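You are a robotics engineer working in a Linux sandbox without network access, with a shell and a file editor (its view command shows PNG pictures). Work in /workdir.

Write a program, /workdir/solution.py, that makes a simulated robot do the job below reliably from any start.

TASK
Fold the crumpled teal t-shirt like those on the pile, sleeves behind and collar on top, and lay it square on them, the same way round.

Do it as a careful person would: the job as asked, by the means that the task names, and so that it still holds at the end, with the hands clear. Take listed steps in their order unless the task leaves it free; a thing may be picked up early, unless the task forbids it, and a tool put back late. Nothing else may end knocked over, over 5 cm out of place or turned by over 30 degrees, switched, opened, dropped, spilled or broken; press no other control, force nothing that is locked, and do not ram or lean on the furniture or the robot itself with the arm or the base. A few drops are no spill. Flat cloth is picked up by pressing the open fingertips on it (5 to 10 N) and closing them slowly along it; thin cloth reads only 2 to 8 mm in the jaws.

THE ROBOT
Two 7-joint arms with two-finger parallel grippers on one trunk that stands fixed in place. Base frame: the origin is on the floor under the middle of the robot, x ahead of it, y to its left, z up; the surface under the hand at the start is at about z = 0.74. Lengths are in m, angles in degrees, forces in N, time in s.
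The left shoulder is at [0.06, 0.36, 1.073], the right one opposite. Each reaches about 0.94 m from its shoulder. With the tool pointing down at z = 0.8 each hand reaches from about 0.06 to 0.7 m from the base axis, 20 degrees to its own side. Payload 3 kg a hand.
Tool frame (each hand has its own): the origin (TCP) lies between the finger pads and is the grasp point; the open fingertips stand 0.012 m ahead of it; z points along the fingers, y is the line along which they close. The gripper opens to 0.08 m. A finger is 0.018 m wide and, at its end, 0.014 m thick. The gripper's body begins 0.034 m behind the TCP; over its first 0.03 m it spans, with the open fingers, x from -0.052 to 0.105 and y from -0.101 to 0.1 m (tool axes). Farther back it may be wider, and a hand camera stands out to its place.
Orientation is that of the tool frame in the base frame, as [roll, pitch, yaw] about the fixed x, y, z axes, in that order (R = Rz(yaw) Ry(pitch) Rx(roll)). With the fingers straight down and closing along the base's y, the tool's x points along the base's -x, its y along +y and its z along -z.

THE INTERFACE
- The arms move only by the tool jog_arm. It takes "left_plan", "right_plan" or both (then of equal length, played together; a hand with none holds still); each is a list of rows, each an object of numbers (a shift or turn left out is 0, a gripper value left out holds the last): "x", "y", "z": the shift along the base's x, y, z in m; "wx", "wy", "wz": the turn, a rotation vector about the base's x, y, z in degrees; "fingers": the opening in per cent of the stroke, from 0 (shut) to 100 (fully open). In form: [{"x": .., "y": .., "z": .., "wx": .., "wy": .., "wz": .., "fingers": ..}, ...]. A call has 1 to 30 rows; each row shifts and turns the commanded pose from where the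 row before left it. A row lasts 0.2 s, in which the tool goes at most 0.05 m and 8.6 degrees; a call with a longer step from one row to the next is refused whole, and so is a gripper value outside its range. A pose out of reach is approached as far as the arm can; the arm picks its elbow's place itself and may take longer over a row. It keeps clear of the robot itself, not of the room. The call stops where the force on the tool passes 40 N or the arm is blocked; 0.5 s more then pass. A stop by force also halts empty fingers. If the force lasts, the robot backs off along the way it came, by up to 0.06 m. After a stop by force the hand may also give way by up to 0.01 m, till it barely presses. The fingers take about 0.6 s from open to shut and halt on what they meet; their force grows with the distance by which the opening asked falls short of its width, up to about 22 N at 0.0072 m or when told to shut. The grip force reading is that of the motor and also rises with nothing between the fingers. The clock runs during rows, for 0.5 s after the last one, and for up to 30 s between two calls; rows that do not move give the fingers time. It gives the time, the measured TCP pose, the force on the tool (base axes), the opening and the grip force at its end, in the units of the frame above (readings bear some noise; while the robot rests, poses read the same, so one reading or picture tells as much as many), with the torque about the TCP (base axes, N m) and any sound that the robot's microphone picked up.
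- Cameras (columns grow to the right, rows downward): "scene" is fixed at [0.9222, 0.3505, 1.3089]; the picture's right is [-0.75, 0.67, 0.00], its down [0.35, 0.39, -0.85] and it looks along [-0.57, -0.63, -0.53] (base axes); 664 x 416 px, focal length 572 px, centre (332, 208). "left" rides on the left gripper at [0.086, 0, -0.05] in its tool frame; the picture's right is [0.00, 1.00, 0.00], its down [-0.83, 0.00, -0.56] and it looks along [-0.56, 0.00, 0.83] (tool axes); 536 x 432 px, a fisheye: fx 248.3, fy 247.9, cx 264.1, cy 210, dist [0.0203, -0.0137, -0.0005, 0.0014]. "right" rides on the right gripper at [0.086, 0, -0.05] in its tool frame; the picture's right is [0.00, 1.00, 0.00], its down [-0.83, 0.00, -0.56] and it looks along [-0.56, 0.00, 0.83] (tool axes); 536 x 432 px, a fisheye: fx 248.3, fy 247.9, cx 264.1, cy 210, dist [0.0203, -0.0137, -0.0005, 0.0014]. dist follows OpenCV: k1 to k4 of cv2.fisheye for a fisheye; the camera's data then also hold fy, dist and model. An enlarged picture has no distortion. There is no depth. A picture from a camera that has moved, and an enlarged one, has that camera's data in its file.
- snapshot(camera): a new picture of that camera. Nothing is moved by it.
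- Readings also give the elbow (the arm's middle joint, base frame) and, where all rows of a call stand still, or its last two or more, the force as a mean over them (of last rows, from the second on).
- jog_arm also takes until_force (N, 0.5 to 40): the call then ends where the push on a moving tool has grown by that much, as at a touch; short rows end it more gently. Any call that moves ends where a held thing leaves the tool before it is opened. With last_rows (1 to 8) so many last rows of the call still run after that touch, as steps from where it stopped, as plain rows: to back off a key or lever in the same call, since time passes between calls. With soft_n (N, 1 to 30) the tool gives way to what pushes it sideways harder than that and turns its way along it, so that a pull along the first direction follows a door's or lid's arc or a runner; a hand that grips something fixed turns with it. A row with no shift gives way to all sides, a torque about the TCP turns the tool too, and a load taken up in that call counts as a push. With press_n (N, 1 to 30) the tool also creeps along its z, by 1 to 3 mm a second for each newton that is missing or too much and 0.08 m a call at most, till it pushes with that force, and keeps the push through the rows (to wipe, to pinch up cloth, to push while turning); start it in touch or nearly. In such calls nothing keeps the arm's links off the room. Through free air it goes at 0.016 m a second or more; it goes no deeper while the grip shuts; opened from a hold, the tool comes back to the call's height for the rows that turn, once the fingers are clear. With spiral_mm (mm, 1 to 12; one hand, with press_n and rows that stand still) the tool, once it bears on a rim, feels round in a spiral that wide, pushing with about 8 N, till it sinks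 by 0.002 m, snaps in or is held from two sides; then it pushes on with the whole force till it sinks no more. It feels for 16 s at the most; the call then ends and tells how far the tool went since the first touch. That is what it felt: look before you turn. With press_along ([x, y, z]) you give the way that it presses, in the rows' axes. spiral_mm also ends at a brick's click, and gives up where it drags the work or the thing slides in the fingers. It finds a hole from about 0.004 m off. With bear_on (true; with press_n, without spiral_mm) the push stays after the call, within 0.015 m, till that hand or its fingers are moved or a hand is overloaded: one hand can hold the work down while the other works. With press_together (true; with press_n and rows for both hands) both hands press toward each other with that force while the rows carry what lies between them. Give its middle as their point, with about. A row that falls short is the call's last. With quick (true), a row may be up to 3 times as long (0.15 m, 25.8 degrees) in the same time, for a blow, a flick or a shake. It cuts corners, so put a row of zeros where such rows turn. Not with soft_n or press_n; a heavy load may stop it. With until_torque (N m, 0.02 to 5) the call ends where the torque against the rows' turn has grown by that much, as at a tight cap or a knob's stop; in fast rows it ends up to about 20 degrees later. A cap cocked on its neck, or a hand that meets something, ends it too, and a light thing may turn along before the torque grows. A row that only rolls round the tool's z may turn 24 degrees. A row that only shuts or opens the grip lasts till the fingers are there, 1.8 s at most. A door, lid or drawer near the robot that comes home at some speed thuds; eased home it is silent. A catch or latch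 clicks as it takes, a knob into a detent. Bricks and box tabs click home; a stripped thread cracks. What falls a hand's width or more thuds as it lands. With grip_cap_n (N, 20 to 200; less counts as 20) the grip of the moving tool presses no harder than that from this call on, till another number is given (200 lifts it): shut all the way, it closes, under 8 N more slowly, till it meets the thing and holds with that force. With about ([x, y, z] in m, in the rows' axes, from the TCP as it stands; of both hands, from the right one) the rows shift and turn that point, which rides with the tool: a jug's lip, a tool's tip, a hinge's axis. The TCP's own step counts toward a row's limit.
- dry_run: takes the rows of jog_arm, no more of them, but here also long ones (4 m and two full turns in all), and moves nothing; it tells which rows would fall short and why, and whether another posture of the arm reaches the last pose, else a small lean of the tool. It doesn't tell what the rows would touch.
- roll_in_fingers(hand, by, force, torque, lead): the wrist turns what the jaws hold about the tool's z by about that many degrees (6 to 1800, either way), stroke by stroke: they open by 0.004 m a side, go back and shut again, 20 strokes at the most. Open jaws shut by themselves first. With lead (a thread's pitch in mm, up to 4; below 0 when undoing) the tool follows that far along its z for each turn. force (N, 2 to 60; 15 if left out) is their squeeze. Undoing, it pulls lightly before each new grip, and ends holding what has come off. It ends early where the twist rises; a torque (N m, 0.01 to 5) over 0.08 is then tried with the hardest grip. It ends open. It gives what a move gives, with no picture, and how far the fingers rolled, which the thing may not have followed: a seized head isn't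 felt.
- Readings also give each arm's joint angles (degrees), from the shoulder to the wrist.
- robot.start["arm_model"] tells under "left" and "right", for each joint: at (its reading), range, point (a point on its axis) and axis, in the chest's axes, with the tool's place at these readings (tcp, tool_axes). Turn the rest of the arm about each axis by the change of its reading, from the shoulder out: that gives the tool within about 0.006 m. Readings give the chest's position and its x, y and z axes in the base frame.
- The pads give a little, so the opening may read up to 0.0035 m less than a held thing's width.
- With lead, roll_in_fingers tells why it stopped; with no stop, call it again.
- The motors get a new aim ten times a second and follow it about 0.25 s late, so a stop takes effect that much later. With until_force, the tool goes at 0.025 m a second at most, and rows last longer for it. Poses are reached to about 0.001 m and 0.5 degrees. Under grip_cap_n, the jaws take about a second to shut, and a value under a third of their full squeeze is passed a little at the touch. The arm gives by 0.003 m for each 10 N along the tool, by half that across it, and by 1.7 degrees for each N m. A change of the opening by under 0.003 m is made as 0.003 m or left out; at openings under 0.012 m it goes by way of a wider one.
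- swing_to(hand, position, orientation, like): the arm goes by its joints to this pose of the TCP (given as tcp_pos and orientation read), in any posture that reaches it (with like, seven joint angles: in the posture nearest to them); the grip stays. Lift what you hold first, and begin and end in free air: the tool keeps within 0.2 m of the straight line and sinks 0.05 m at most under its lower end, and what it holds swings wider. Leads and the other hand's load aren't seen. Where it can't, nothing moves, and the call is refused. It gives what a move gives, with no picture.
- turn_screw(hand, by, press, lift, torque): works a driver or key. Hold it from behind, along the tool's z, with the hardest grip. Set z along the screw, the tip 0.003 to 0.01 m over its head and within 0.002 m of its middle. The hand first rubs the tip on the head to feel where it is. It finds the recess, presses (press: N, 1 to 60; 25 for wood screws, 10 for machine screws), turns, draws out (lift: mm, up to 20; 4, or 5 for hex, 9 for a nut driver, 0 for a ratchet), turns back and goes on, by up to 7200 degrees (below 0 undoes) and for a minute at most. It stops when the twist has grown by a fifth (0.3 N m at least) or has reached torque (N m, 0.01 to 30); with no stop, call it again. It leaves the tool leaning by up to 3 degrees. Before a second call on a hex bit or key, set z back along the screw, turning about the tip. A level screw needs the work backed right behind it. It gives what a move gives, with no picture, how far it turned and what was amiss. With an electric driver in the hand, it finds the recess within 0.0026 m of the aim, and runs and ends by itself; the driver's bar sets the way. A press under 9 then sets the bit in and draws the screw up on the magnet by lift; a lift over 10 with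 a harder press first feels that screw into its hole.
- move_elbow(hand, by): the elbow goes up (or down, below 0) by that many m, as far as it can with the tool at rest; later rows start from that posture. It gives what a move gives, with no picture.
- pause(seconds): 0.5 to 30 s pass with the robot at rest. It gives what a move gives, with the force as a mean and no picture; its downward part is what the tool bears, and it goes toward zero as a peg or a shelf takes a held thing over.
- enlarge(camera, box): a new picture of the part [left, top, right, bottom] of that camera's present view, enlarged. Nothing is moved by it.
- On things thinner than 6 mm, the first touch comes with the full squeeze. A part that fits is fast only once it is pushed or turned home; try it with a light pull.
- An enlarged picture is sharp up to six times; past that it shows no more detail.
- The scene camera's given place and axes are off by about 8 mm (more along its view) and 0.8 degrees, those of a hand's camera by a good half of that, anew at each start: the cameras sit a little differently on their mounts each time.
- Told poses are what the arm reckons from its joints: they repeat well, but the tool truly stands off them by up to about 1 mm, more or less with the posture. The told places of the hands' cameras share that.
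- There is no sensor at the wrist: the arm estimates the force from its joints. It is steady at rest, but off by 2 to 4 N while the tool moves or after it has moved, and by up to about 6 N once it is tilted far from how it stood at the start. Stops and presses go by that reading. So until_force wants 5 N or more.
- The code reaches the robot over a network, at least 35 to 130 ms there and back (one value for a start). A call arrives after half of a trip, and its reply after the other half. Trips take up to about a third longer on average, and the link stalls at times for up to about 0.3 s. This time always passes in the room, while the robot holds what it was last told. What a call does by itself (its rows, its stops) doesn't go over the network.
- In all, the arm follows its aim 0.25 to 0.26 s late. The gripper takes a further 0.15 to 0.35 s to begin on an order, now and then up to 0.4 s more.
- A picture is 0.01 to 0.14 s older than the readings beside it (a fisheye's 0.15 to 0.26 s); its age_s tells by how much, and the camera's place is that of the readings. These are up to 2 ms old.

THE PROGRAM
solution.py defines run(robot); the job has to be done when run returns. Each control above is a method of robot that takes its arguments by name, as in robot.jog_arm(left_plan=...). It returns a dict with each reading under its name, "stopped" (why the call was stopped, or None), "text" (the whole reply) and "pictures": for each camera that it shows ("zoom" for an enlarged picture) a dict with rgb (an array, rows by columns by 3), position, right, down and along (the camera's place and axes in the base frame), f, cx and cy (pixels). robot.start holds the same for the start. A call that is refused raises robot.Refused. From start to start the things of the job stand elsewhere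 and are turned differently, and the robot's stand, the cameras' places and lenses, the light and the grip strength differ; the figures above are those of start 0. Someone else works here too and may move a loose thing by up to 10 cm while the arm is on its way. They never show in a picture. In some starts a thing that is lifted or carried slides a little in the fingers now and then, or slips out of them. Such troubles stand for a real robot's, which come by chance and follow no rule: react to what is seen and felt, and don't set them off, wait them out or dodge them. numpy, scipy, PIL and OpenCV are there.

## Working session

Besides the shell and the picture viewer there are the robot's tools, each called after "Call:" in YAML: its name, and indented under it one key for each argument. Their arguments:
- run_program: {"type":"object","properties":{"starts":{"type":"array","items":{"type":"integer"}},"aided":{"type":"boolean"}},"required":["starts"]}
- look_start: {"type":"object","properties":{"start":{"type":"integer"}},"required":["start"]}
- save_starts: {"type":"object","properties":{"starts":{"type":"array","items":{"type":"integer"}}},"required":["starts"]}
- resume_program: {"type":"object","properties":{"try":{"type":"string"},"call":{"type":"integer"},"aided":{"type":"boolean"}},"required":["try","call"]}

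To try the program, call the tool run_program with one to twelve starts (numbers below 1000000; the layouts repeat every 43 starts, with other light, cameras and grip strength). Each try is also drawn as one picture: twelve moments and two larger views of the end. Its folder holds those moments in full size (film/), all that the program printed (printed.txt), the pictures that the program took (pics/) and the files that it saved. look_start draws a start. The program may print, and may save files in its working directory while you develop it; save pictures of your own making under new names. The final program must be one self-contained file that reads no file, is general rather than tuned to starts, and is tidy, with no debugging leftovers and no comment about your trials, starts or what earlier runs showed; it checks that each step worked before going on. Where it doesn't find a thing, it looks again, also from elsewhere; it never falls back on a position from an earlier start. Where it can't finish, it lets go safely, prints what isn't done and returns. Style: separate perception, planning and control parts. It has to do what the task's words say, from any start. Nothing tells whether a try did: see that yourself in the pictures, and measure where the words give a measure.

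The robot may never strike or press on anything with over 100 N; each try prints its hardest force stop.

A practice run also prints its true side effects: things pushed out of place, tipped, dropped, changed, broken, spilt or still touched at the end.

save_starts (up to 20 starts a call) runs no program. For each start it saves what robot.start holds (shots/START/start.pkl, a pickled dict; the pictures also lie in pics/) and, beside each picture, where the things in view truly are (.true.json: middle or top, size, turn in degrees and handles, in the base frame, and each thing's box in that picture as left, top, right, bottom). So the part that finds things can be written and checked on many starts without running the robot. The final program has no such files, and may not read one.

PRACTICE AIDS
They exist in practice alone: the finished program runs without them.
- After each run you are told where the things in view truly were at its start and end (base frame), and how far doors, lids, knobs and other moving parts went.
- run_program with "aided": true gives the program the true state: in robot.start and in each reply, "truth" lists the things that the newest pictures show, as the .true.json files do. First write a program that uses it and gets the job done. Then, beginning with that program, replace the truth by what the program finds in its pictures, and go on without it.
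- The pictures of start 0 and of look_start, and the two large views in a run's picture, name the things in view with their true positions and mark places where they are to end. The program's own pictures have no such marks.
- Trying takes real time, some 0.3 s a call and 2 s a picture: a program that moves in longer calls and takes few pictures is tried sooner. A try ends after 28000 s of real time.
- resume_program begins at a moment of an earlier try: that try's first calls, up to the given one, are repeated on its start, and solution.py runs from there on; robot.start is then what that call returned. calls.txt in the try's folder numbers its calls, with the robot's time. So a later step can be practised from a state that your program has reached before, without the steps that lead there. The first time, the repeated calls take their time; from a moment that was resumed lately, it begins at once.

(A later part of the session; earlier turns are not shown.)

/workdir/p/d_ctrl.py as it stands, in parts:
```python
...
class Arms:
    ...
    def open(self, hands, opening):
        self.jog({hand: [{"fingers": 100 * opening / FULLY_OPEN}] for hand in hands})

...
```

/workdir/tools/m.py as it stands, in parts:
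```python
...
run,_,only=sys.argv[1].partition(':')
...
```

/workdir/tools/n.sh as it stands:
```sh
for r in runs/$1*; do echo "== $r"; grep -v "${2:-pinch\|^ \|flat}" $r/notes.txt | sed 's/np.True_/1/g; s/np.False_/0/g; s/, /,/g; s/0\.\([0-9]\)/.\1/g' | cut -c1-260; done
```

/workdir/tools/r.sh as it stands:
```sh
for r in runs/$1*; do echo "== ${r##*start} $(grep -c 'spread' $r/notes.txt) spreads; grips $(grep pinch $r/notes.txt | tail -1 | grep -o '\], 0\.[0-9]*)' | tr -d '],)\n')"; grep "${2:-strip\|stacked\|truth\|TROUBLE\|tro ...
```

Call:
run_program:
  starts: [44,65,45,8,12,3,25,13]
  aided: true

```text
start 44: the program ran to its end; ended at 389 s after 156 calls; force stops 1, the hardest at 40 N; side effects: none; picture: runs/059_start44/film.png
truly, at the start (base frame, m): teal t-shirt middle [0.52, -0.207, 0.766], its own corners (two of the hem, then the upper outer ends) [[0.454, -0.301, 0.742], [0.462, -0.127, 0.747], [0.515, -0.166, 0.741], [0.51, -0.252, 0.741]], the middle of its top edge [0.543, -0.14, 0.751], 22% lying open; folded teal t-shirt middle [0.5, -0.497, 0.771], turned -89.0 degrees; folded teal t-shirt middle [0.51, -0.493, 0.75], turned -91.0 degrees
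truly, at the end (base frame, m): teal t-shirt middle [0.48, -0.495, 0.795], its own corners (two of the hem, then the upper outer ends) [[0.568, -0.454, 0.791], [0.54, -0.54, 0.785], [0.538, -0.534, 0.786], [0.526, -0.466, 0.798]], the middle of its top edge [0.601, -0.502, 0.783], 28% lying open; folded teal t-shirt middle [0.503, -0.493, 0.771], turned -92.0 degrees; shaft oiler middle [0.355, 0.688, 0.781], turned -97.0 degrees; folded teal t-shirt middle [0.51, -0.498, 0.75], turned -93.0 degrees; grease pot middle [0.423, 0.688, 0.763], turned -83.0 degrees; cell tester middle [0.491, 0.688, 0.772], turned -76.0 degrees
The shirt lies folded on the pile.

start 65: the program ran to its end; ended at 2051 s after 834 calls; force stops 1, the hardest at 40 N; side effects: none; picture: runs/059_start65/film.png
truly, at the start (base frame, m): teal t-shirt middle [0.482, -0.086, 0.766], its own corners (two of the hem, then the upper outer ends) [[0.403, -0.169, 0.742], [0.438, 0.002, 0.747], [0.484, -0.044, 0.741], [0.465, -0.129, 0.741]], the middle of its top edge [0.516, -0.024, 0.751], 22% lying open; folded teal t-shirt middle [0.5, -0.397, 0.771], turned -89.0 degrees; folded teal t-shirt middle [0.51, -0.393, 0.75], turned -91.0 degrees
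truly, at the end (base frame, m): teal t-shirt middle [0.472, -0.395, 0.797], its own corners (two of the hem, then the upper outer ends) [[0.541, -0.343, 0.786], [0.514, -0.42, 0.783], [0.518, -0.416, 0.794], [0.535, -0.366, 0.79]], the middle of its top edge [0.6, -0.406, 0.783], 28% lying open; folded teal t-shirt middle [0.498, -0.393, 0.771], turned -92.0 degrees; folded teal t-shirt middle [0.506, -0.399, 0.75], turned -93.0 degrees
Spreading the shirt again: stopped in row 17 (left hand): the held thing left the tool; the commanded pose is now the measured one.
Spreading the shirt again: stopped in row 6 (left hand): the held thing left the tool; the commanded pose is now the measured one.
This go failed: the shirt would not lie flat.
Spreading the shirt again: stopped in row 2 (right hand): the held thing left the tool; the commanded pose is now the measured one.
Spreading the shirt again: the fingers caught no cloth.
This go failed: the shirt would not lie flat.
Spreading the shirt again: stopped in row 2 (right hand): the held thing left the tool; the commanded pose is now the measured one.
Spreading the shirt again: the left arm fell short.
Spreading the shirt again: the left arm fell short.
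Spreading the shirt again: the left arm fell short.
This go failed: the shirt would not lie flat.
The shirt lies folded on the pile.

start 45: the program ran to its end; ended at 2186 s after 881 calls; force stops 1, the hardest at 40 N; side effects: none; picture: runs/059_start45/film.png
truly, at the start (base frame, m): teal t-shirt middle [0.484, -0.093, 0.766], its own corners (two of the hem, then the upper outer ends) [[0.429, -0.194, 0.742], [0.418, -0.02, 0.747], [0.475, -0.052, 0.741], [0.479, -0.139, 0.741]], the middle of its top edge [0.5, -0.024, 0.751], 22% lying open; folded teal t-shirt middle [0.5, -0.397, 0.771], turned -89.0 degrees; folded teal t-shirt middle [0.51, -0.393, 0.75], turned -91.0 degrees
truly, at the end (base frame, m): teal t-shirt middle [0.557, 0.004, 0.751], its own corners (two of the hem, then the upper outer ends) [[0.521, -0.223, 0.742], [0.657, -0.165, 0.742], [0.491, 0.083, 0.741], [0.498, -0.035, 0.754]], the middle of its top edge [0.513, 0.189, 0.742], 44% lying open; folded teal t-shirt middle [0.483, -0.399, 0.771], turned -93.0 degrees; folded teal t-shirt middle [0.496, -0.401, 0.75], turned -93.0 degrees
This go failed: the shirt sticks out over the pile.
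This go failed: stopped in row 1 (left hand): the arm was blocked (arm near the other arm); the commanded pose is now the measured one.
This go failed: the fingers caught no cloth.
This go failed: the shirt would not lie flat.
Spreading the shirt again: the fingers caught no cloth.
This go failed: the shirt would not lie flat.
Not done: the shirt does not lie neatly folded on the pile.

start 8: the program ran to its end; ended at 405 s after 153 calls; force stops 0; side effects: none; picture: runs/059_start8/film.png
truly, at the start (base frame, m): teal t-shirt middle [0.586, -0.237, 0.766], its own corners (two of the hem, then the upper outer ends) [[0.547, -0.345, 0.742], [0.509, -0.176, 0.747], [0.57, -0.198, 0.741], [0.587, -0.284, 0.741]], the middle of its top edge [0.59, -0.167, 0.751], 22% lying open; folded teal t-shirt middle [0.5, -0.547, 0.771], turned -89.0 degrees; folded teal t-shirt middle [0.51, -0.543, 0.75], turned -91.0 degrees
truly, at the end (base frame, m): teal t-shirt middle [0.485, -0.544, 0.795], its own corners (two of the hem, then the upper outer ends) [[0.547, -0.488, 0.785], [0.567, -0.593, 0.792], [0.534, -0.556, 0.791], [0.541, -0.519, 0.784]], the middle of its top edge [0.601, -0.553, 0.785], 29% lying open; shaft oiler middle [0.355, 0.638, 0.781], turned -97.0 degrees; grease pot middle [0.423, 0.638, 0.763], turned -83.0 degrees; cell tester middle [0.491, 0.638, 0.772], turned -76.0 degrees; folded teal t-shirt middle [0.499, -0.543, 0.771], turned -92.0 degrees; receiver battery middle [0.559, 0.638, 0.768], turned -104.0 degrees; folded teal t-shirt middle [0.507, -0.547, 0.75], turned -93.0 degrees
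The shirt lies folded on the pile.

start 12: the program ran to its end; ended at 1631 s after 649 calls; force stops 1, the hardest at 40 N; side effects: none; picture: runs/059_start12/film.png
truly, at the start (base frame, m): teal t-shirt middle [0.489, -0.149, 0.766], its own corners (two of the hem, then the upper outer ends) [[0.401, -0.222, 0.742], [0.454, -0.057, 0.747], [0.495, -0.107, 0.741], [0.467, -0.19, 0.741]], the middle of its top edge [0.529, -0.09, 0.751], 22% lying open; folded teal t-shirt middle [0.5, -0.447, 0.771], turned -89.0 degrees; folded teal t-shirt middle [0.51, -0.443, 0.75], turned -91.0 degrees
truly, at the end (base frame, m): teal t-shirt middle [0.471, -0.437, 0.796], its own corners (two of the hem, then the upper outer ends) [[0.531, -0.375, 0.785], [0.524, -0.499, 0.793], [0.501, -0.446, 0.792], [0.498, -0.399, 0.789]], the middle of its top edge [0.596, -0.449, 0.783], 29% lying open; folded teal t-shirt middle [0.491, -0.44, 0.771], turned -93.0 degrees; folded teal t-shirt middle [0.501, -0.446, 0.75], turned -93.0 degrees
This go failed: the shirt sticks out over the pile.
This go failed: the shirt would not lie flat.
The shirt lies folded on the pile.

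start 3: the program ran to its end; ended at 1773 s after 694 calls; force stops 1, the hardest at 40 N; side effects: none; picture: runs/059_start3/film.png
truly, at the start (base frame, m): teal t-shirt middle [0.516, -0.213, 0.766], its own corners (two of the hem, then the upper outer ends) [[0.428, -0.287, 0.742], [0.481, -0.121, 0.747], [0.522, -0.171, 0.741], [0.494, -0.254, 0.741]], the middle of its top edge [0.556, -0.154, 0.751], 22% lying open; folded teal t-shirt middle [0.55, -0.497, 0.771], turned -89.0 degrees; folded teal t-shirt middle [0.56, -0.493, 0.75], turned -91.0 degrees
truly, at the end (base frame, m): teal t-shirt middle [0.523, -0.491, 0.795], its own corners (two of the hem, then the upper outer ends) [[0.611, -0.437, 0.786], [0.599, -0.527, 0.785], [0.581, -0.496, 0.788], [0.576, -0.461, 0.796]], the middle of its top edge [0.64, -0.493, 0.783], 28% lying open; folded teal t-shirt middle [0.545, -0.496, 0.771], turned -93.0 degrees; shaft oiler middle [0.405, 0.688, 0.781], turned -97.0 degrees; folded teal t-shirt middle [0.552, -0.501, 0.75], turned -93.0 degrees; grease pot middle [0.473, 0.688, 0.763], turned -83.0 degrees
This go failed: the shirt sticks out over the pile.
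Spreading the shirt again: the fingers caught no cloth.
This go failed: the shirt would not lie flat.
Spreading the shirt again: stopped in row 3 (left hand): the held thing left the tool; the commanded pose is now the measured one.
The shirt lies folded on the pile.

start 25: the program ran to its end; ended at 406 s after 153 calls; force stops 0; side effects: none; picture: runs/059_start25/film.png
truly, at the start (base frame, m): teal t-shirt middle [0.692, -0.257, 0.766], its own corners (two of the hem, then the upper outer ends) [[0.675, -0.37, 0.742], [0.605, -0.211, 0.747], [0.669, -0.222, 0.741], [0.703, -0.302, 0.741]], the middle of its top edge [0.683, -0.186, 0.751], 22% lying open; folded teal t-shirt middle [0.6, -0.547, 0.771], turned -89.0 degrees; folded teal t-shirt middle [0.61, -0.543, 0.75], turned -91.0 degrees
truly, at the end (base frame, m): teal t-shirt middle [0.579, -0.546, 0.794], its own corners (two of the hem, then the upper outer ends) [[0.656, -0.48, 0.783], [0.65, -0.61, 0.792], [0.643, -0.566, 0.784], [0.637, -0.545, 0.783]], the middle of its top edge [0.696, -0.556, 0.783], 30% lying open; shaft oiler middle [0.455, 0.638, 0.781], turned -97.0 degrees; grease pot middle [0.523, 0.638, 0.763], turned -83.0 degrees
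The shirt lies folded on the pile.

start 13: the program ran to its end; ended at 835 s after 316 calls; force stops 0; side effects: none; picture: runs/059_start13/film.png
truly, at the start (base frame, m): teal t-shirt middle [0.732, -0.153, 0.766], its own corners (two of the hem, then the upper outer ends) [[0.666, -0.246, 0.742], [0.676, -0.072, 0.747], [0.728, -0.11, 0.741], [0.721, -0.197, 0.741]], the middle of its top edge [0.756, -0.086, 0.751], 22% lying open; folded teal t-shirt middle [0.7, -0.447, 0.771], turned -89.0 degrees; folded teal t-shirt middle [0.71, -0.443, 0.75], turned -91.0 degrees
truly, at the end (base frame, m): teal t-shirt middle [0.668, -0.443, 0.796], its own corners (two of the hem, then the upper outer ends) [[0.733, -0.382, 0.787], [0.703, -0.491, 0.784], [0.724, -0.445, 0.782], [0.726, -0.405, 0.792]], the middle of its top edge [0.795, -0.451, 0.783], 27% lying open
This go failed: the sides are not straight and even.
The shirt lies folded on the pile.
```

```bash
cd /workdir; sh tools/r.sh 059 "" 150; for r in runs/059*; do grep -h "the force on the tool passed its limit at 40" $r/log.txt | cut -c1-110; done
```

```text
== 12 31 spreads; grips  0.0066 0.007
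[1] felt .775 [.1,1.4,4.4]
[12] strip [[-.091,-.092,-.09,-.093,-.092,-.089,-.09,-.086],[.093,.093,.092,.089,.088,.087,.087,.09]] [.005,.284]
[13]   push .233 .144 stopped in row 5 (right hand): the force on the tool changed by as much as was asked; the commanded pose now lies on the row's l
[17]   truth [[.082,-.122],[-.088,-.12],[-.116,.072],[.088,.089]] neck [-.011,.094] .814 est [.002,-.002]
[17] stacked [-.113,.097,-.125,.109] [-.002,-.004] .844
[17] TROUBLE the shirt sticks out over the pile
[38] TROUBLE the shirt would not lie flat
[52] strip [[-.091,-.091,-.087,-.083,-.081,-.083,-.085,-.085],[.093,.089,.089,.089,.087,.085,.085,.089]] [.002,.281]
[56]   truth [[.075,-.118],[-.085,-.115],[-.089,.094],[.092,.089]] neck [-.001,.102] .818 est [.002,-.002]
[56] stacked [-.101,.097,-.122,.111] [-.003,.003] .859
[58]   truth [[.071,-.12],[-.086,-.116],[-.089,.095],[.09,.089]] neck [-.003,.105] .818 est [.001,.001]
[58] stacked [-.099,.095,-.124,.112] [-.0,.0] .87
== 13 11 spreads; grips  0.0065 0.0079
[1] felt .777 [-.9,.4,.6]
[12] strip [[-.095,-.095,-.09,-.086,-.086,-.083,-.082,-.083],[.111,.1,.091,.086,.085,.082,.083,.086]] [.0,.279]
[12] TROUBLE the sides are not straight and even
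[22] strip [[-.087,-.079,-.083,-.082,-.082,-.082,-.083,-.083],[.103,.085,.08,.078,.078,.077,.079,.084]] [.001,.271]
[23]   push .253 .107 stopped in row 4 (right hand): the force on the tool changed by as much as was asked; the commanded pose now lies on the row's l
[28]   truth [[.089,-.124],[-.08,-.124],[-.087,.073],[.086,.079]] neck [-.002,.094] .819 est [.002,-.002]
[28] stacked [-.091,.101,-.128,.102] [.0,-.013] .853
[31]   truth [[-.079,-.124],[-.09,.074],[.083,.083],[.089,-.122]] neck [-.005,.096] .819 est [-.0,-.001]
[31] stacked [-.091,.101,-.125,.099] [.003,-.013] .865
== 25 4 spreads; grips  0.0041 0.0076
[1] felt .78 [.3,.1,.8]
[12] strip [[-.09,-.091,-.091,-.09,-.088,-.089,-.09,-.088],[.096,.093,.091,.088,.086,.085,.086,.09]] [.003,.285]
[16]   truth [[-.076,-.118],[-.112,.079],[.092,.094],[.084,-.109]] neck [-.007,.099] .816 est [.001,-.002]
[16] stacked [-.111,.104,-.12,.109] [.001,-.001] .845
[18]   truth [[-.075,-.119],[-.114,.078],[.09,.095],[.085,-.108]] neck [-.009,.1] .816 est [.001,-.002]
[18] stacked [-.11,.105,-.12,.109] [.001,.001] .838
== 3 35 spreads; grips  0.0068 0.0064
[1] felt .776 [2.6,.3,5.3]
[12] strip [[-.089,-.088,-.088,-.087,-.085,-.084,-.085,-.083],[.095,.088,.088,.085,.085,.084,.085,.087]] [.006,.28]
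[16]   truth [[.085,-.146],[-.08,-.148],[-.104,.041],[.087,.047]] neck [-.0,.062] .815 est [.0,-.003]
[16] stacked [-.102,.101,-.144,.1] [.002,-.046] .855
[16] TROUBLE the shirt sticks out over the pile
[29] trouble the fingers caught no cloth
[35] TROUBLE the shirt would not lie flat
[49] trouble stopped in row 3 (left hand): the held thing left the tool; the commanded pose is now the measured one
[53] strip [[-.083,-.084,-.084,-.085,-.085,-.084,-.083,-.083],[.099,.088,.082,.083,.081,.082,.085,.087]] [-.001,.278]
[57]   truth [[.087,-.122],[-.088,-.11],[-.087,.092],[.095,.084]] neck [.009,.095] .816 est [.003,-.003]
[57] stacked [-.091,.093,-.124,.108] [.0,-.007] .894
[59]   truth [[.086,-.124],[-.09,-.11],[-.088,.091],[.092,.083]] neck [.008,.095] .816 est [-.001,-.003]
[59] stacked [-.091,.093,-.122,.106] [.006,-.004] .9
== 44 4 spreads; grips  0.0067 0.0067
[1] felt .778 [.1,.3,1.6]
[12] strip [[-.094,-.093,-.092,-.092,-.087,-.088,-.089,-.087],[.094,.093,.092,.091,.089,.088,.087,.086]] [.001,.283]
[16]   truth [[.087,-.109],[-.08,-.118],[-.09,.089],[.088,.086]] neck [-.003,.099] .815 est [.002,-.002]
[16] stacked [-.096,.094,-.128,.107] [.001,-.009] .893
[18]   truth [[-.08,-.119],[-.092,.088],[.091,.081],[.087,-.108]] neck [-.006,.098] .814 est [-.001,-.003]
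[18] stacked [-.094,.094,-.126,.108] [.003,-.006] .893
== 45 46 spreads; grips  0.0
[1] felt .775 [-3.1,.7,4.8]
[12] strip [[-.091,-.092,-.088,-.085,-.083,-.082,-.083,-.083],[.093,.09,.09,.089,.087,.084,.083,.085]] [.003,.285]
[16]   truth [[.077,-.146],[-.078,-.151],[-.098,.048],[.08,.05]] neck [-.009,.056] .815 est [.001,-.003]
[16] stacked [-.097,.092,-.153,.101] [-.006,-.044] .856
[16] TROUBLE the shirt sticks out over the pile
[18]   push .181 .072 stopped in row 3 (right hand): the force on the tool changed by as much as was asked; the commanded pose now lies on the row's l
[33] strip [[-.085,-.086,-.087,-.087,-.086,-.087,-.086,-.085],[.087,.086,.086,.085,.084,.083,.082,.086]] [-.001,.279]
[36] TROUBLE stopped in row 1 (left hand): the arm was blocked (arm near the other arm); the commanded pose is now the measured one
[37] TROUBLE the fingers caught no cloth
[56] TROUBLE the shirt would not lie flat
[72] trouble the fingers caught no cloth
[72] TROUBLE the shirt would not lie flat
== 65 52 spreads; grips  0.0065 0.0067
[1] felt .78 [-2.8,-.2,3.1]
[9] trouble stopped in row 17 (left hand): the held thing left the tool; the commanded pose is now the measured one
[20] trouble stopped in row 6 (left hand): the held thing left the tool; the commanded pose is now the measured one
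[22] TROUBLE the shirt would not lie flat
[28] trouble stopped in row 2 (right hand): the held thing left the tool; the commanded pose is now the measured one
[31] trouble the fingers caught no cloth
[38] TROUBLE the shirt would not lie flat
[42] trouble stopped in row 2 (right hand): the held thing left the tool; the commanded pose is now the measured one
[50] trouble the left arm fell short
[51] trouble the left arm fell short
[52] trouble the left arm fell short
[54] TROUBLE the shirt would not lie flat
[61] strip [[-.085,-.085,-.085,-.083,-.085,-.086,-.088,-.088],[.089,.087,.085,.085,.085,.084,.088,.088]] [-.002,.282]
[65]   truth [[.081,-.11],[-.096,-.113],[-.094,.083],[.086,.084]] neck [-.009,.102] .821 est [.001,-.002]
[65] stacked [-.096,.093,-.129,.104] [-.007,-.007] .869
[67]   truth [[-.096,-.114],[-.095,.083],[.085,.085],[.08,-.109]] neck [-.009,.102] .82 est [.001,-.001]
[67] stacked [-.096,.091,-.129,.104] [-.007,-.008] .879
== 8 4 spreads; grips  0.0083 0.0076
[1] felt .779 [1.6,.2,.5]
[12] strip [[-.089,-.089,-.086,-.086,-.086,-.085,-.081,-.083],[.099,.087,.085,.084,.084,.081,.083,.083]] [.001,.283]
[16]   truth [[.082,-.117],[-.081,-.107],[-.082,.093],[.085,.098]] neck [-.004,.101] .816 est [.002,-.003]
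[16] stacked [-.106,.103,-.117,.113] [.005,.001] .836
[18]   truth [[-.083,-.107],[-.084,.092],[.083,.098],[.081,-.116]] neck [-.006,.102] .816 est [.0,-.002]
[18] stacked [-.107,.103,-.117,.112] [.008,.005] .837
t=18.6 wall=11 {'until_force': 6} stop=stopped in row 18 (right hand): the force on the tool passed its limit 
t=18.6 wall=12 {'until_force': 6} stop=stopped in row 17 (right hand): the force on the tool passed its limit 
t=18.2 wall=11 {'until_force': 6} stop=stopped in row 16 (right hand): the force on the tool passed its limit 
t=18.5 wall=15 {'until_force': 6} stop=stopped in row 18 (right hand): the force on the tool passed its limit 
t=18.7 wall=12 {'until_force': 6} stop=stopped in row 15 (right hand): the force on the tool passed its limit 
```

```bash
cd /workdir; HALF=0.33 COLS=8 python3 tools/m.py 59:12 245 $(for k in $(seq 18 49); do echo @$k; done); grep "spread\|flat" runs/059_start12/notes.txt | sed -n '5,40p' | sed 's/np.True_/1/g; s/np.False_/0/g; s/, /,/g; s/\b0\.\([0-9]\)/.\1/g; s/spread //; s/printed//' | cut -c1-120
```

```text
[9] heap hem [[.456,.142],[.47,-.166]]  True area .099
[10]   flat (True,1,1,1,1) [[.049,.418],[-.049,.414]] [.005,.271] [.312,.312,.314,.314] .187 -.208 [.451,-.003] 1.066
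[21] heap hem None  True area .027
[22] long hem None  True area .053
[23] triangle hem None  False area .064
[25] heap hem None  False area .066
[26] long hem None  False area .045
[27] triangle hem None  True area .055
[28] heap hem None  False area .068
[29] long hem None  False area .066
[30] triangle hem None  False area .087
[31] heap hem [[.474,.154],[.482,-.158]]  False area .104
[32] heap hem [[.456,.154],[.458,-.15]]  False area .135
[33] long hem None  False area .059
[34] triangle hem None  False area .077
[36] heap hem None  False area .072
[37] long hem None  False area .059
[38] triangle hem None  False area .08
[38] TROUBLE the shirt would not lie flat
[39] heap hem None  False area .063
[40] long hem None  False area .086
[41] triangle hem None  False area .099
[42] heap hem [[.464,.142],[.474,-.168]]  False area .116
[43] heap hem [[.472,.154],[.448,-.144]]  False area .135
[44] long hem None  False area .055
[45] triangle hem None  False area .077
[46] heap hem None  False area .097
[47] long hem None  False area .066
[48] triangle hem None  False area .086
[49]   flat (False,0,1,1,1) [[.083,.332],[-.083,.33]] [.005,.274] [.315,.317,.314,.313] .239 -.224 [.466,.021] -2.728
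[49] heap hem [[.472,.178],[.46,-.134]]  True area .116
[50]   flat (True,1,1,1,1) [[.051,.427],[-.051,.423]] [.005,.277] [.306,.306,.306,.308] .182 -.193 [.447,-.006] -.351
```

View /workdir/view/a.png

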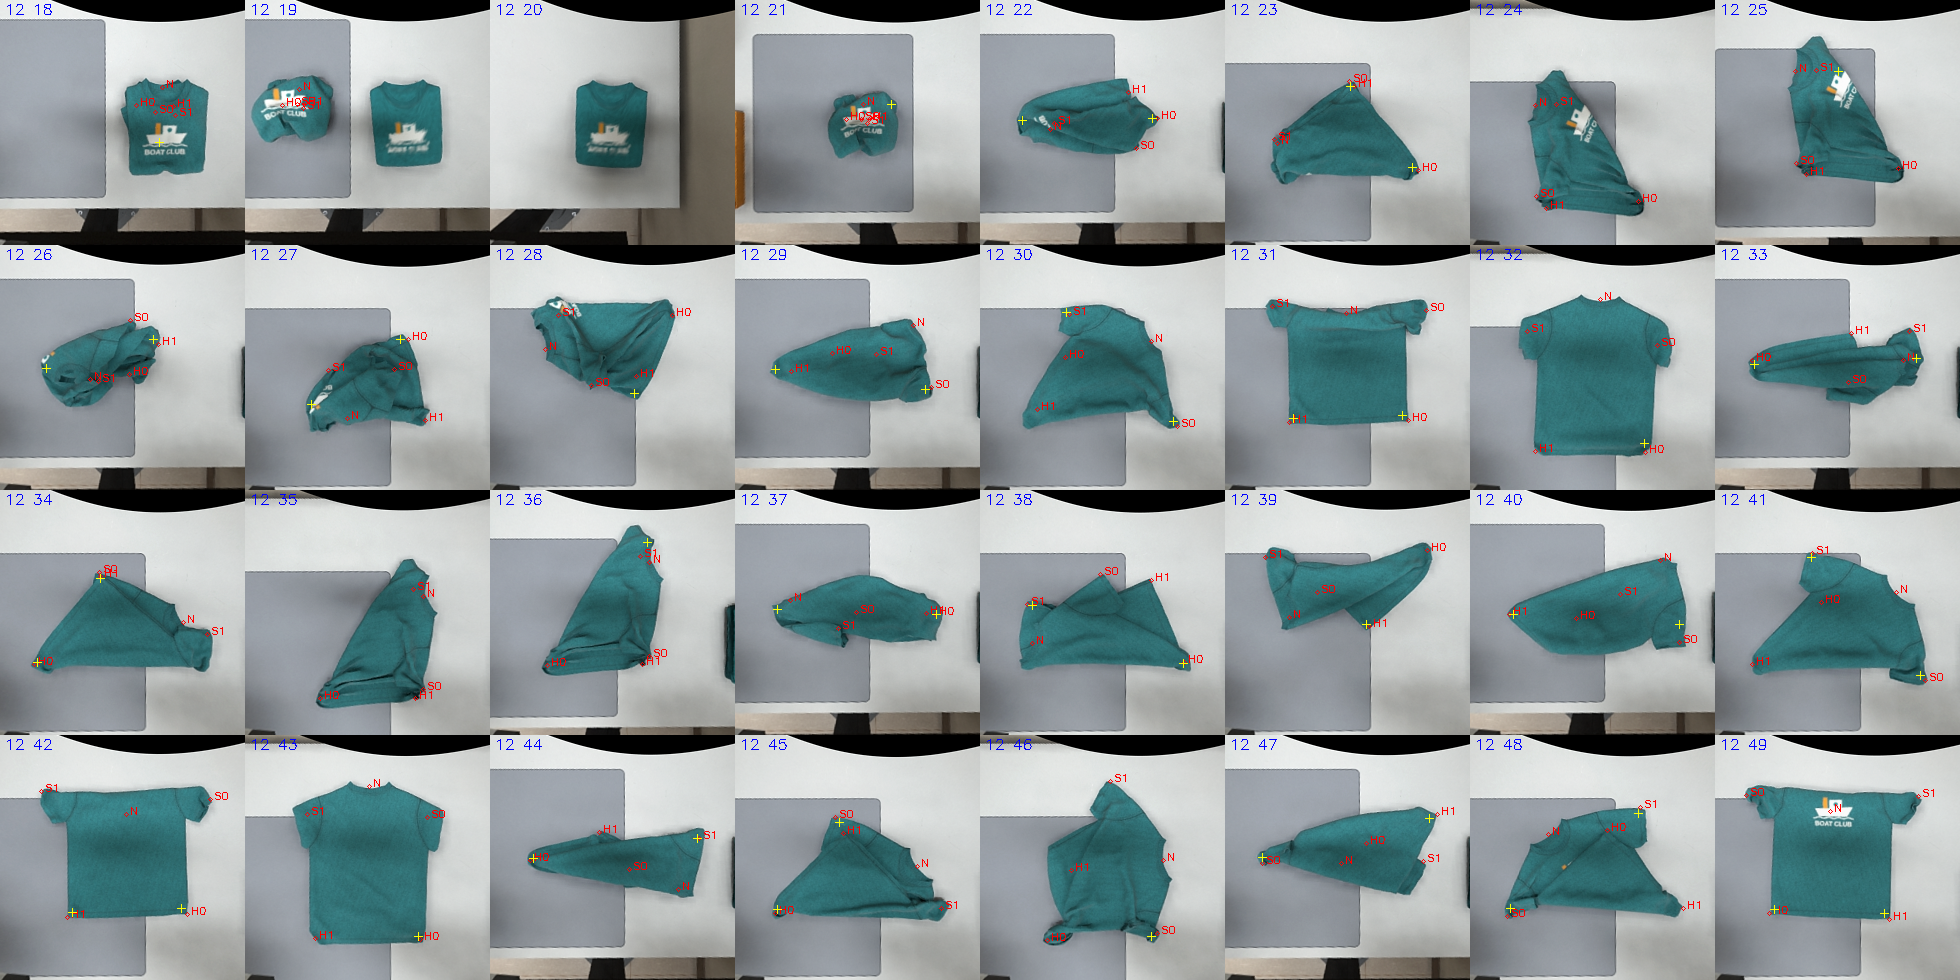

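```bash
cd /workdir; HALF=0.33 COLS=9 python3 tools/m.py 59:65 218 $(for k in $(seq 6 59); do echo @$k; done); grep "spread" runs/059_start65/notes.txt | awk '{printf "%s%s%s ", $1, substr($3,1,1), ($5=="None"?"":"H")}'
```

```text
[6]h [7]l [8]t [9]hH [10]hH [11]h [12]l [13]t [14]h [15]l [16]t [17]h [18]l [19]t [20]hH [22]h [23]h [24]l [25]tH [26]l [27]t [28]hH [29]hH [30]hH [31]l [32]h [33]l [34]t [35]h [36]l [37]tH [38]l [39]h [40]l [41]t [42]hH [43]hH [44]hH [45]l [46]t [47]h [48]l [49]t [50]hH [51]hH [52]hH [53]hH [54]l [55]h [56]l [57]t [58]hH 
```

View /workdir/view/a.png

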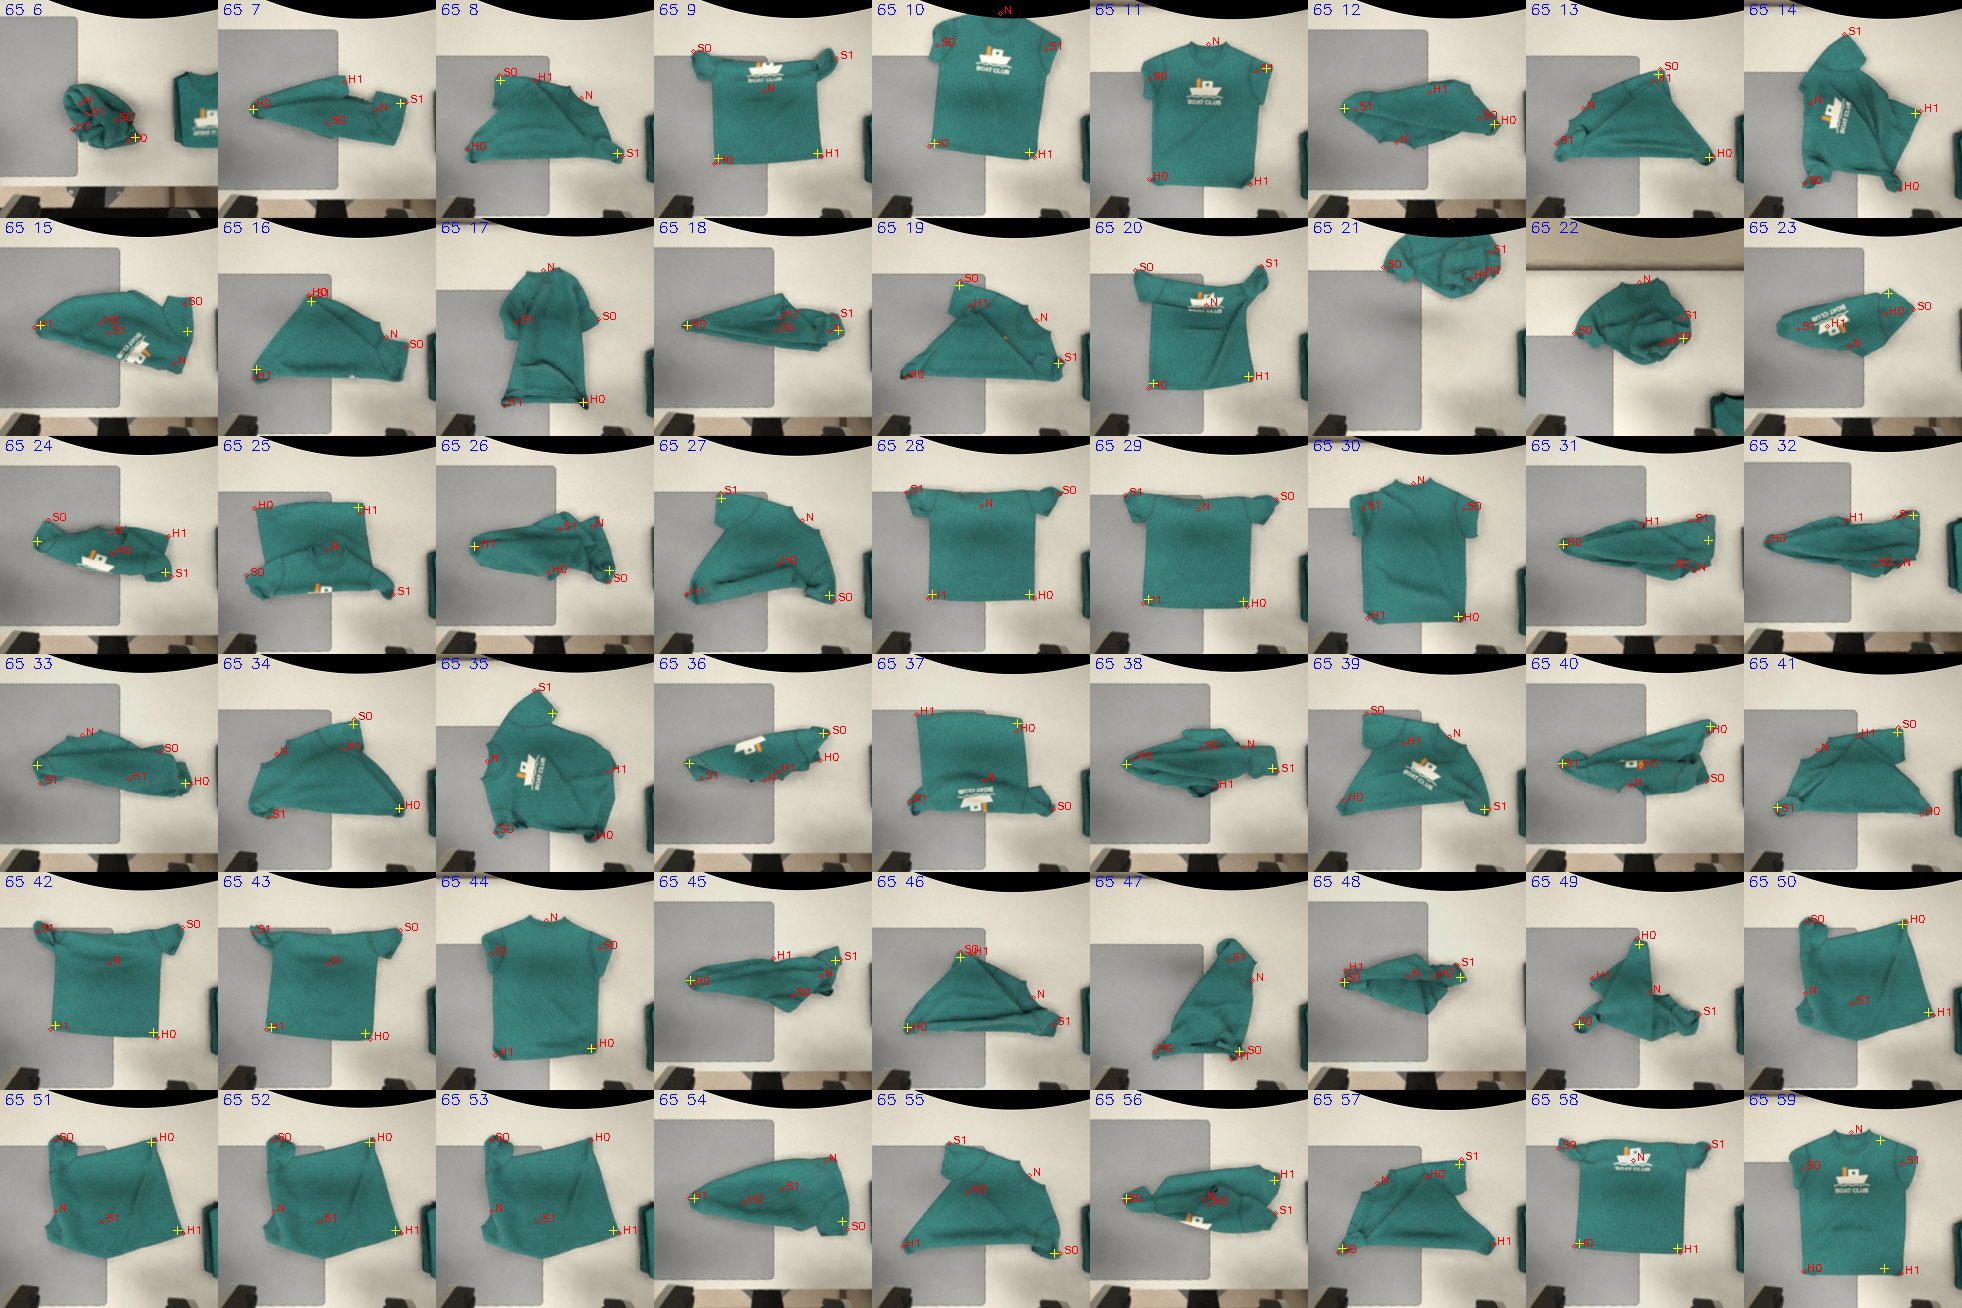

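```bash
cd /workdir; python3 - <<'E'
import re,subprocess,cv2,numpy as np,os
rows=[]
for s in (3,45,13):
    ks=[int(m) for m in re.findall(r'\[(\d+)\] spread triangle',open(f'runs/059_start{s}/notes.txt').read())][1:]
    ks=ks[:9]
    names=[f'@{k}' for k in ks]+['@999']*(9-len(ks))+[f'@{k+1}' for k in ks]+['@999']*(9-len(ks))
    subprocess.run(['python3','tools/m.py',f'59:{s}','218']+names,env=dict(os.environ,HALF='0.33',COLS='9'))
    rows.append(cv2.imread('view/a.png'))
subprocess.run(['python3','tools/m.py','59:3,45,12,13,8,25','218','^16'],env=dict(os.environ,HALF='0.17',COLS='9',NOT='1'))
last=cv2.imread('view/a.png')
subprocess.run(['python3','tools/m.py','59:13,8,3','218','@12'],env=dict(os.environ,HALF='0.25',COLS='3'))
last[:,-654:]=cv2.imread('view/a.png')
rows[2][218:]=last
rows[2][:218,436:436+436]=rows[2][:218,436:872]
cv2.imwrite('view/a.png',np.vstack(rows[:2]+[last]))
E
grep -h "fell short\|out of reach" runs/059_start65/log.txt | cut -c1-420 | head -2; grep -B2 -h "arm was blocked" runs/059_start45/log.txt | cut -c1-330 | head -4
```

```text
t=1594.7 wall=5491 {} stop=None l:[0.493, -0.1, 0.927, -23.8, 0.253, 0.326] w=0.0225 g=0.2 E=[0.25, 0.26, 1.32] q3=35.5 r:[0.791, -0.15, 0.884, 47.4, 0.074, -0.068] w=0.08 g=0.1 E=[0.35, -0.28, 1.21] q3=-0.1 left hand out of reach, approached as far as the arm can: row 13 (row 13: the arm would meet the other arm; short by 0.007 m and 0.0 degrees) | stops so far: 1, the hardest at 40 N
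t=1615.2 wall=5509 {} stop=None l:[0.491, -0.101, 0.926, -23.9, 0.041, 0.091] w=0.0304 g=0.2 E=[0.25, 0.26, 1.32] q3=35.6 r:[0.791, -0.15, 0.884, 47.7, -0.081, 0.209] w=0.0798 g=0.1 E=[0.35, -0.28, 1.21] q3=0.2 left hand out of reach, approached as far as the arm can: row 13 (row 13: the arm would meet the other arm; short by 0.007 m and 0.0 degrees) | stops so far: 1, the hardest at 40 N
t=902.9 wall=2924 {'until_force': 12} stop=None l:[0.653, 0.042, 0.76, -91.437, -0.647, -14.088] w=0.0697 g=0.0 E=[0.34, 0.3, 1.22] q3=21.1 r:[0.65, -0.067, 0.761, 88.525, 0.167, 14.1] w=0.07 g=0.0 E=[0.32, -0.25, 1.24] q3=3.5 stops so far: 1, the hardest at 40 N
t=909.3 wall=2966 {'press_n': 7} stop=None l:[0.654, 0.04, 0.757, -91.375, -0.14, -14.001] w=0.0066 g=15.2 E=[0.35, 0.3, 1.22] q3=20.7 r:[0.652, -0.065, 0.756, 88.6, 0.354, 14.496] w=0.0073 g=12.4 E=[0.32, -0.25, 1.24] q3=4.1 the left forearm leant on something, up to 5 N | stops so far: 1, the hardest at 40 N
t=909.9 wall=2970 {} stop=stopped in row 1 (left hand): the arm was blocked (arm near the other arm); the commanded pose is now the measured one l:[0.654, 0.04, 0.758, -91.363, -0.039, -14.003] w=0.0065 g=14.7 E=[0.35, 0.3, 1.22] q3=20.7 r:[0.652, -0.065, 0.756, 88.587, 0.455, 14.493] w=0.0071 g=11.9 E=[0.32, -0.25, 1.24] q3=4.1
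```

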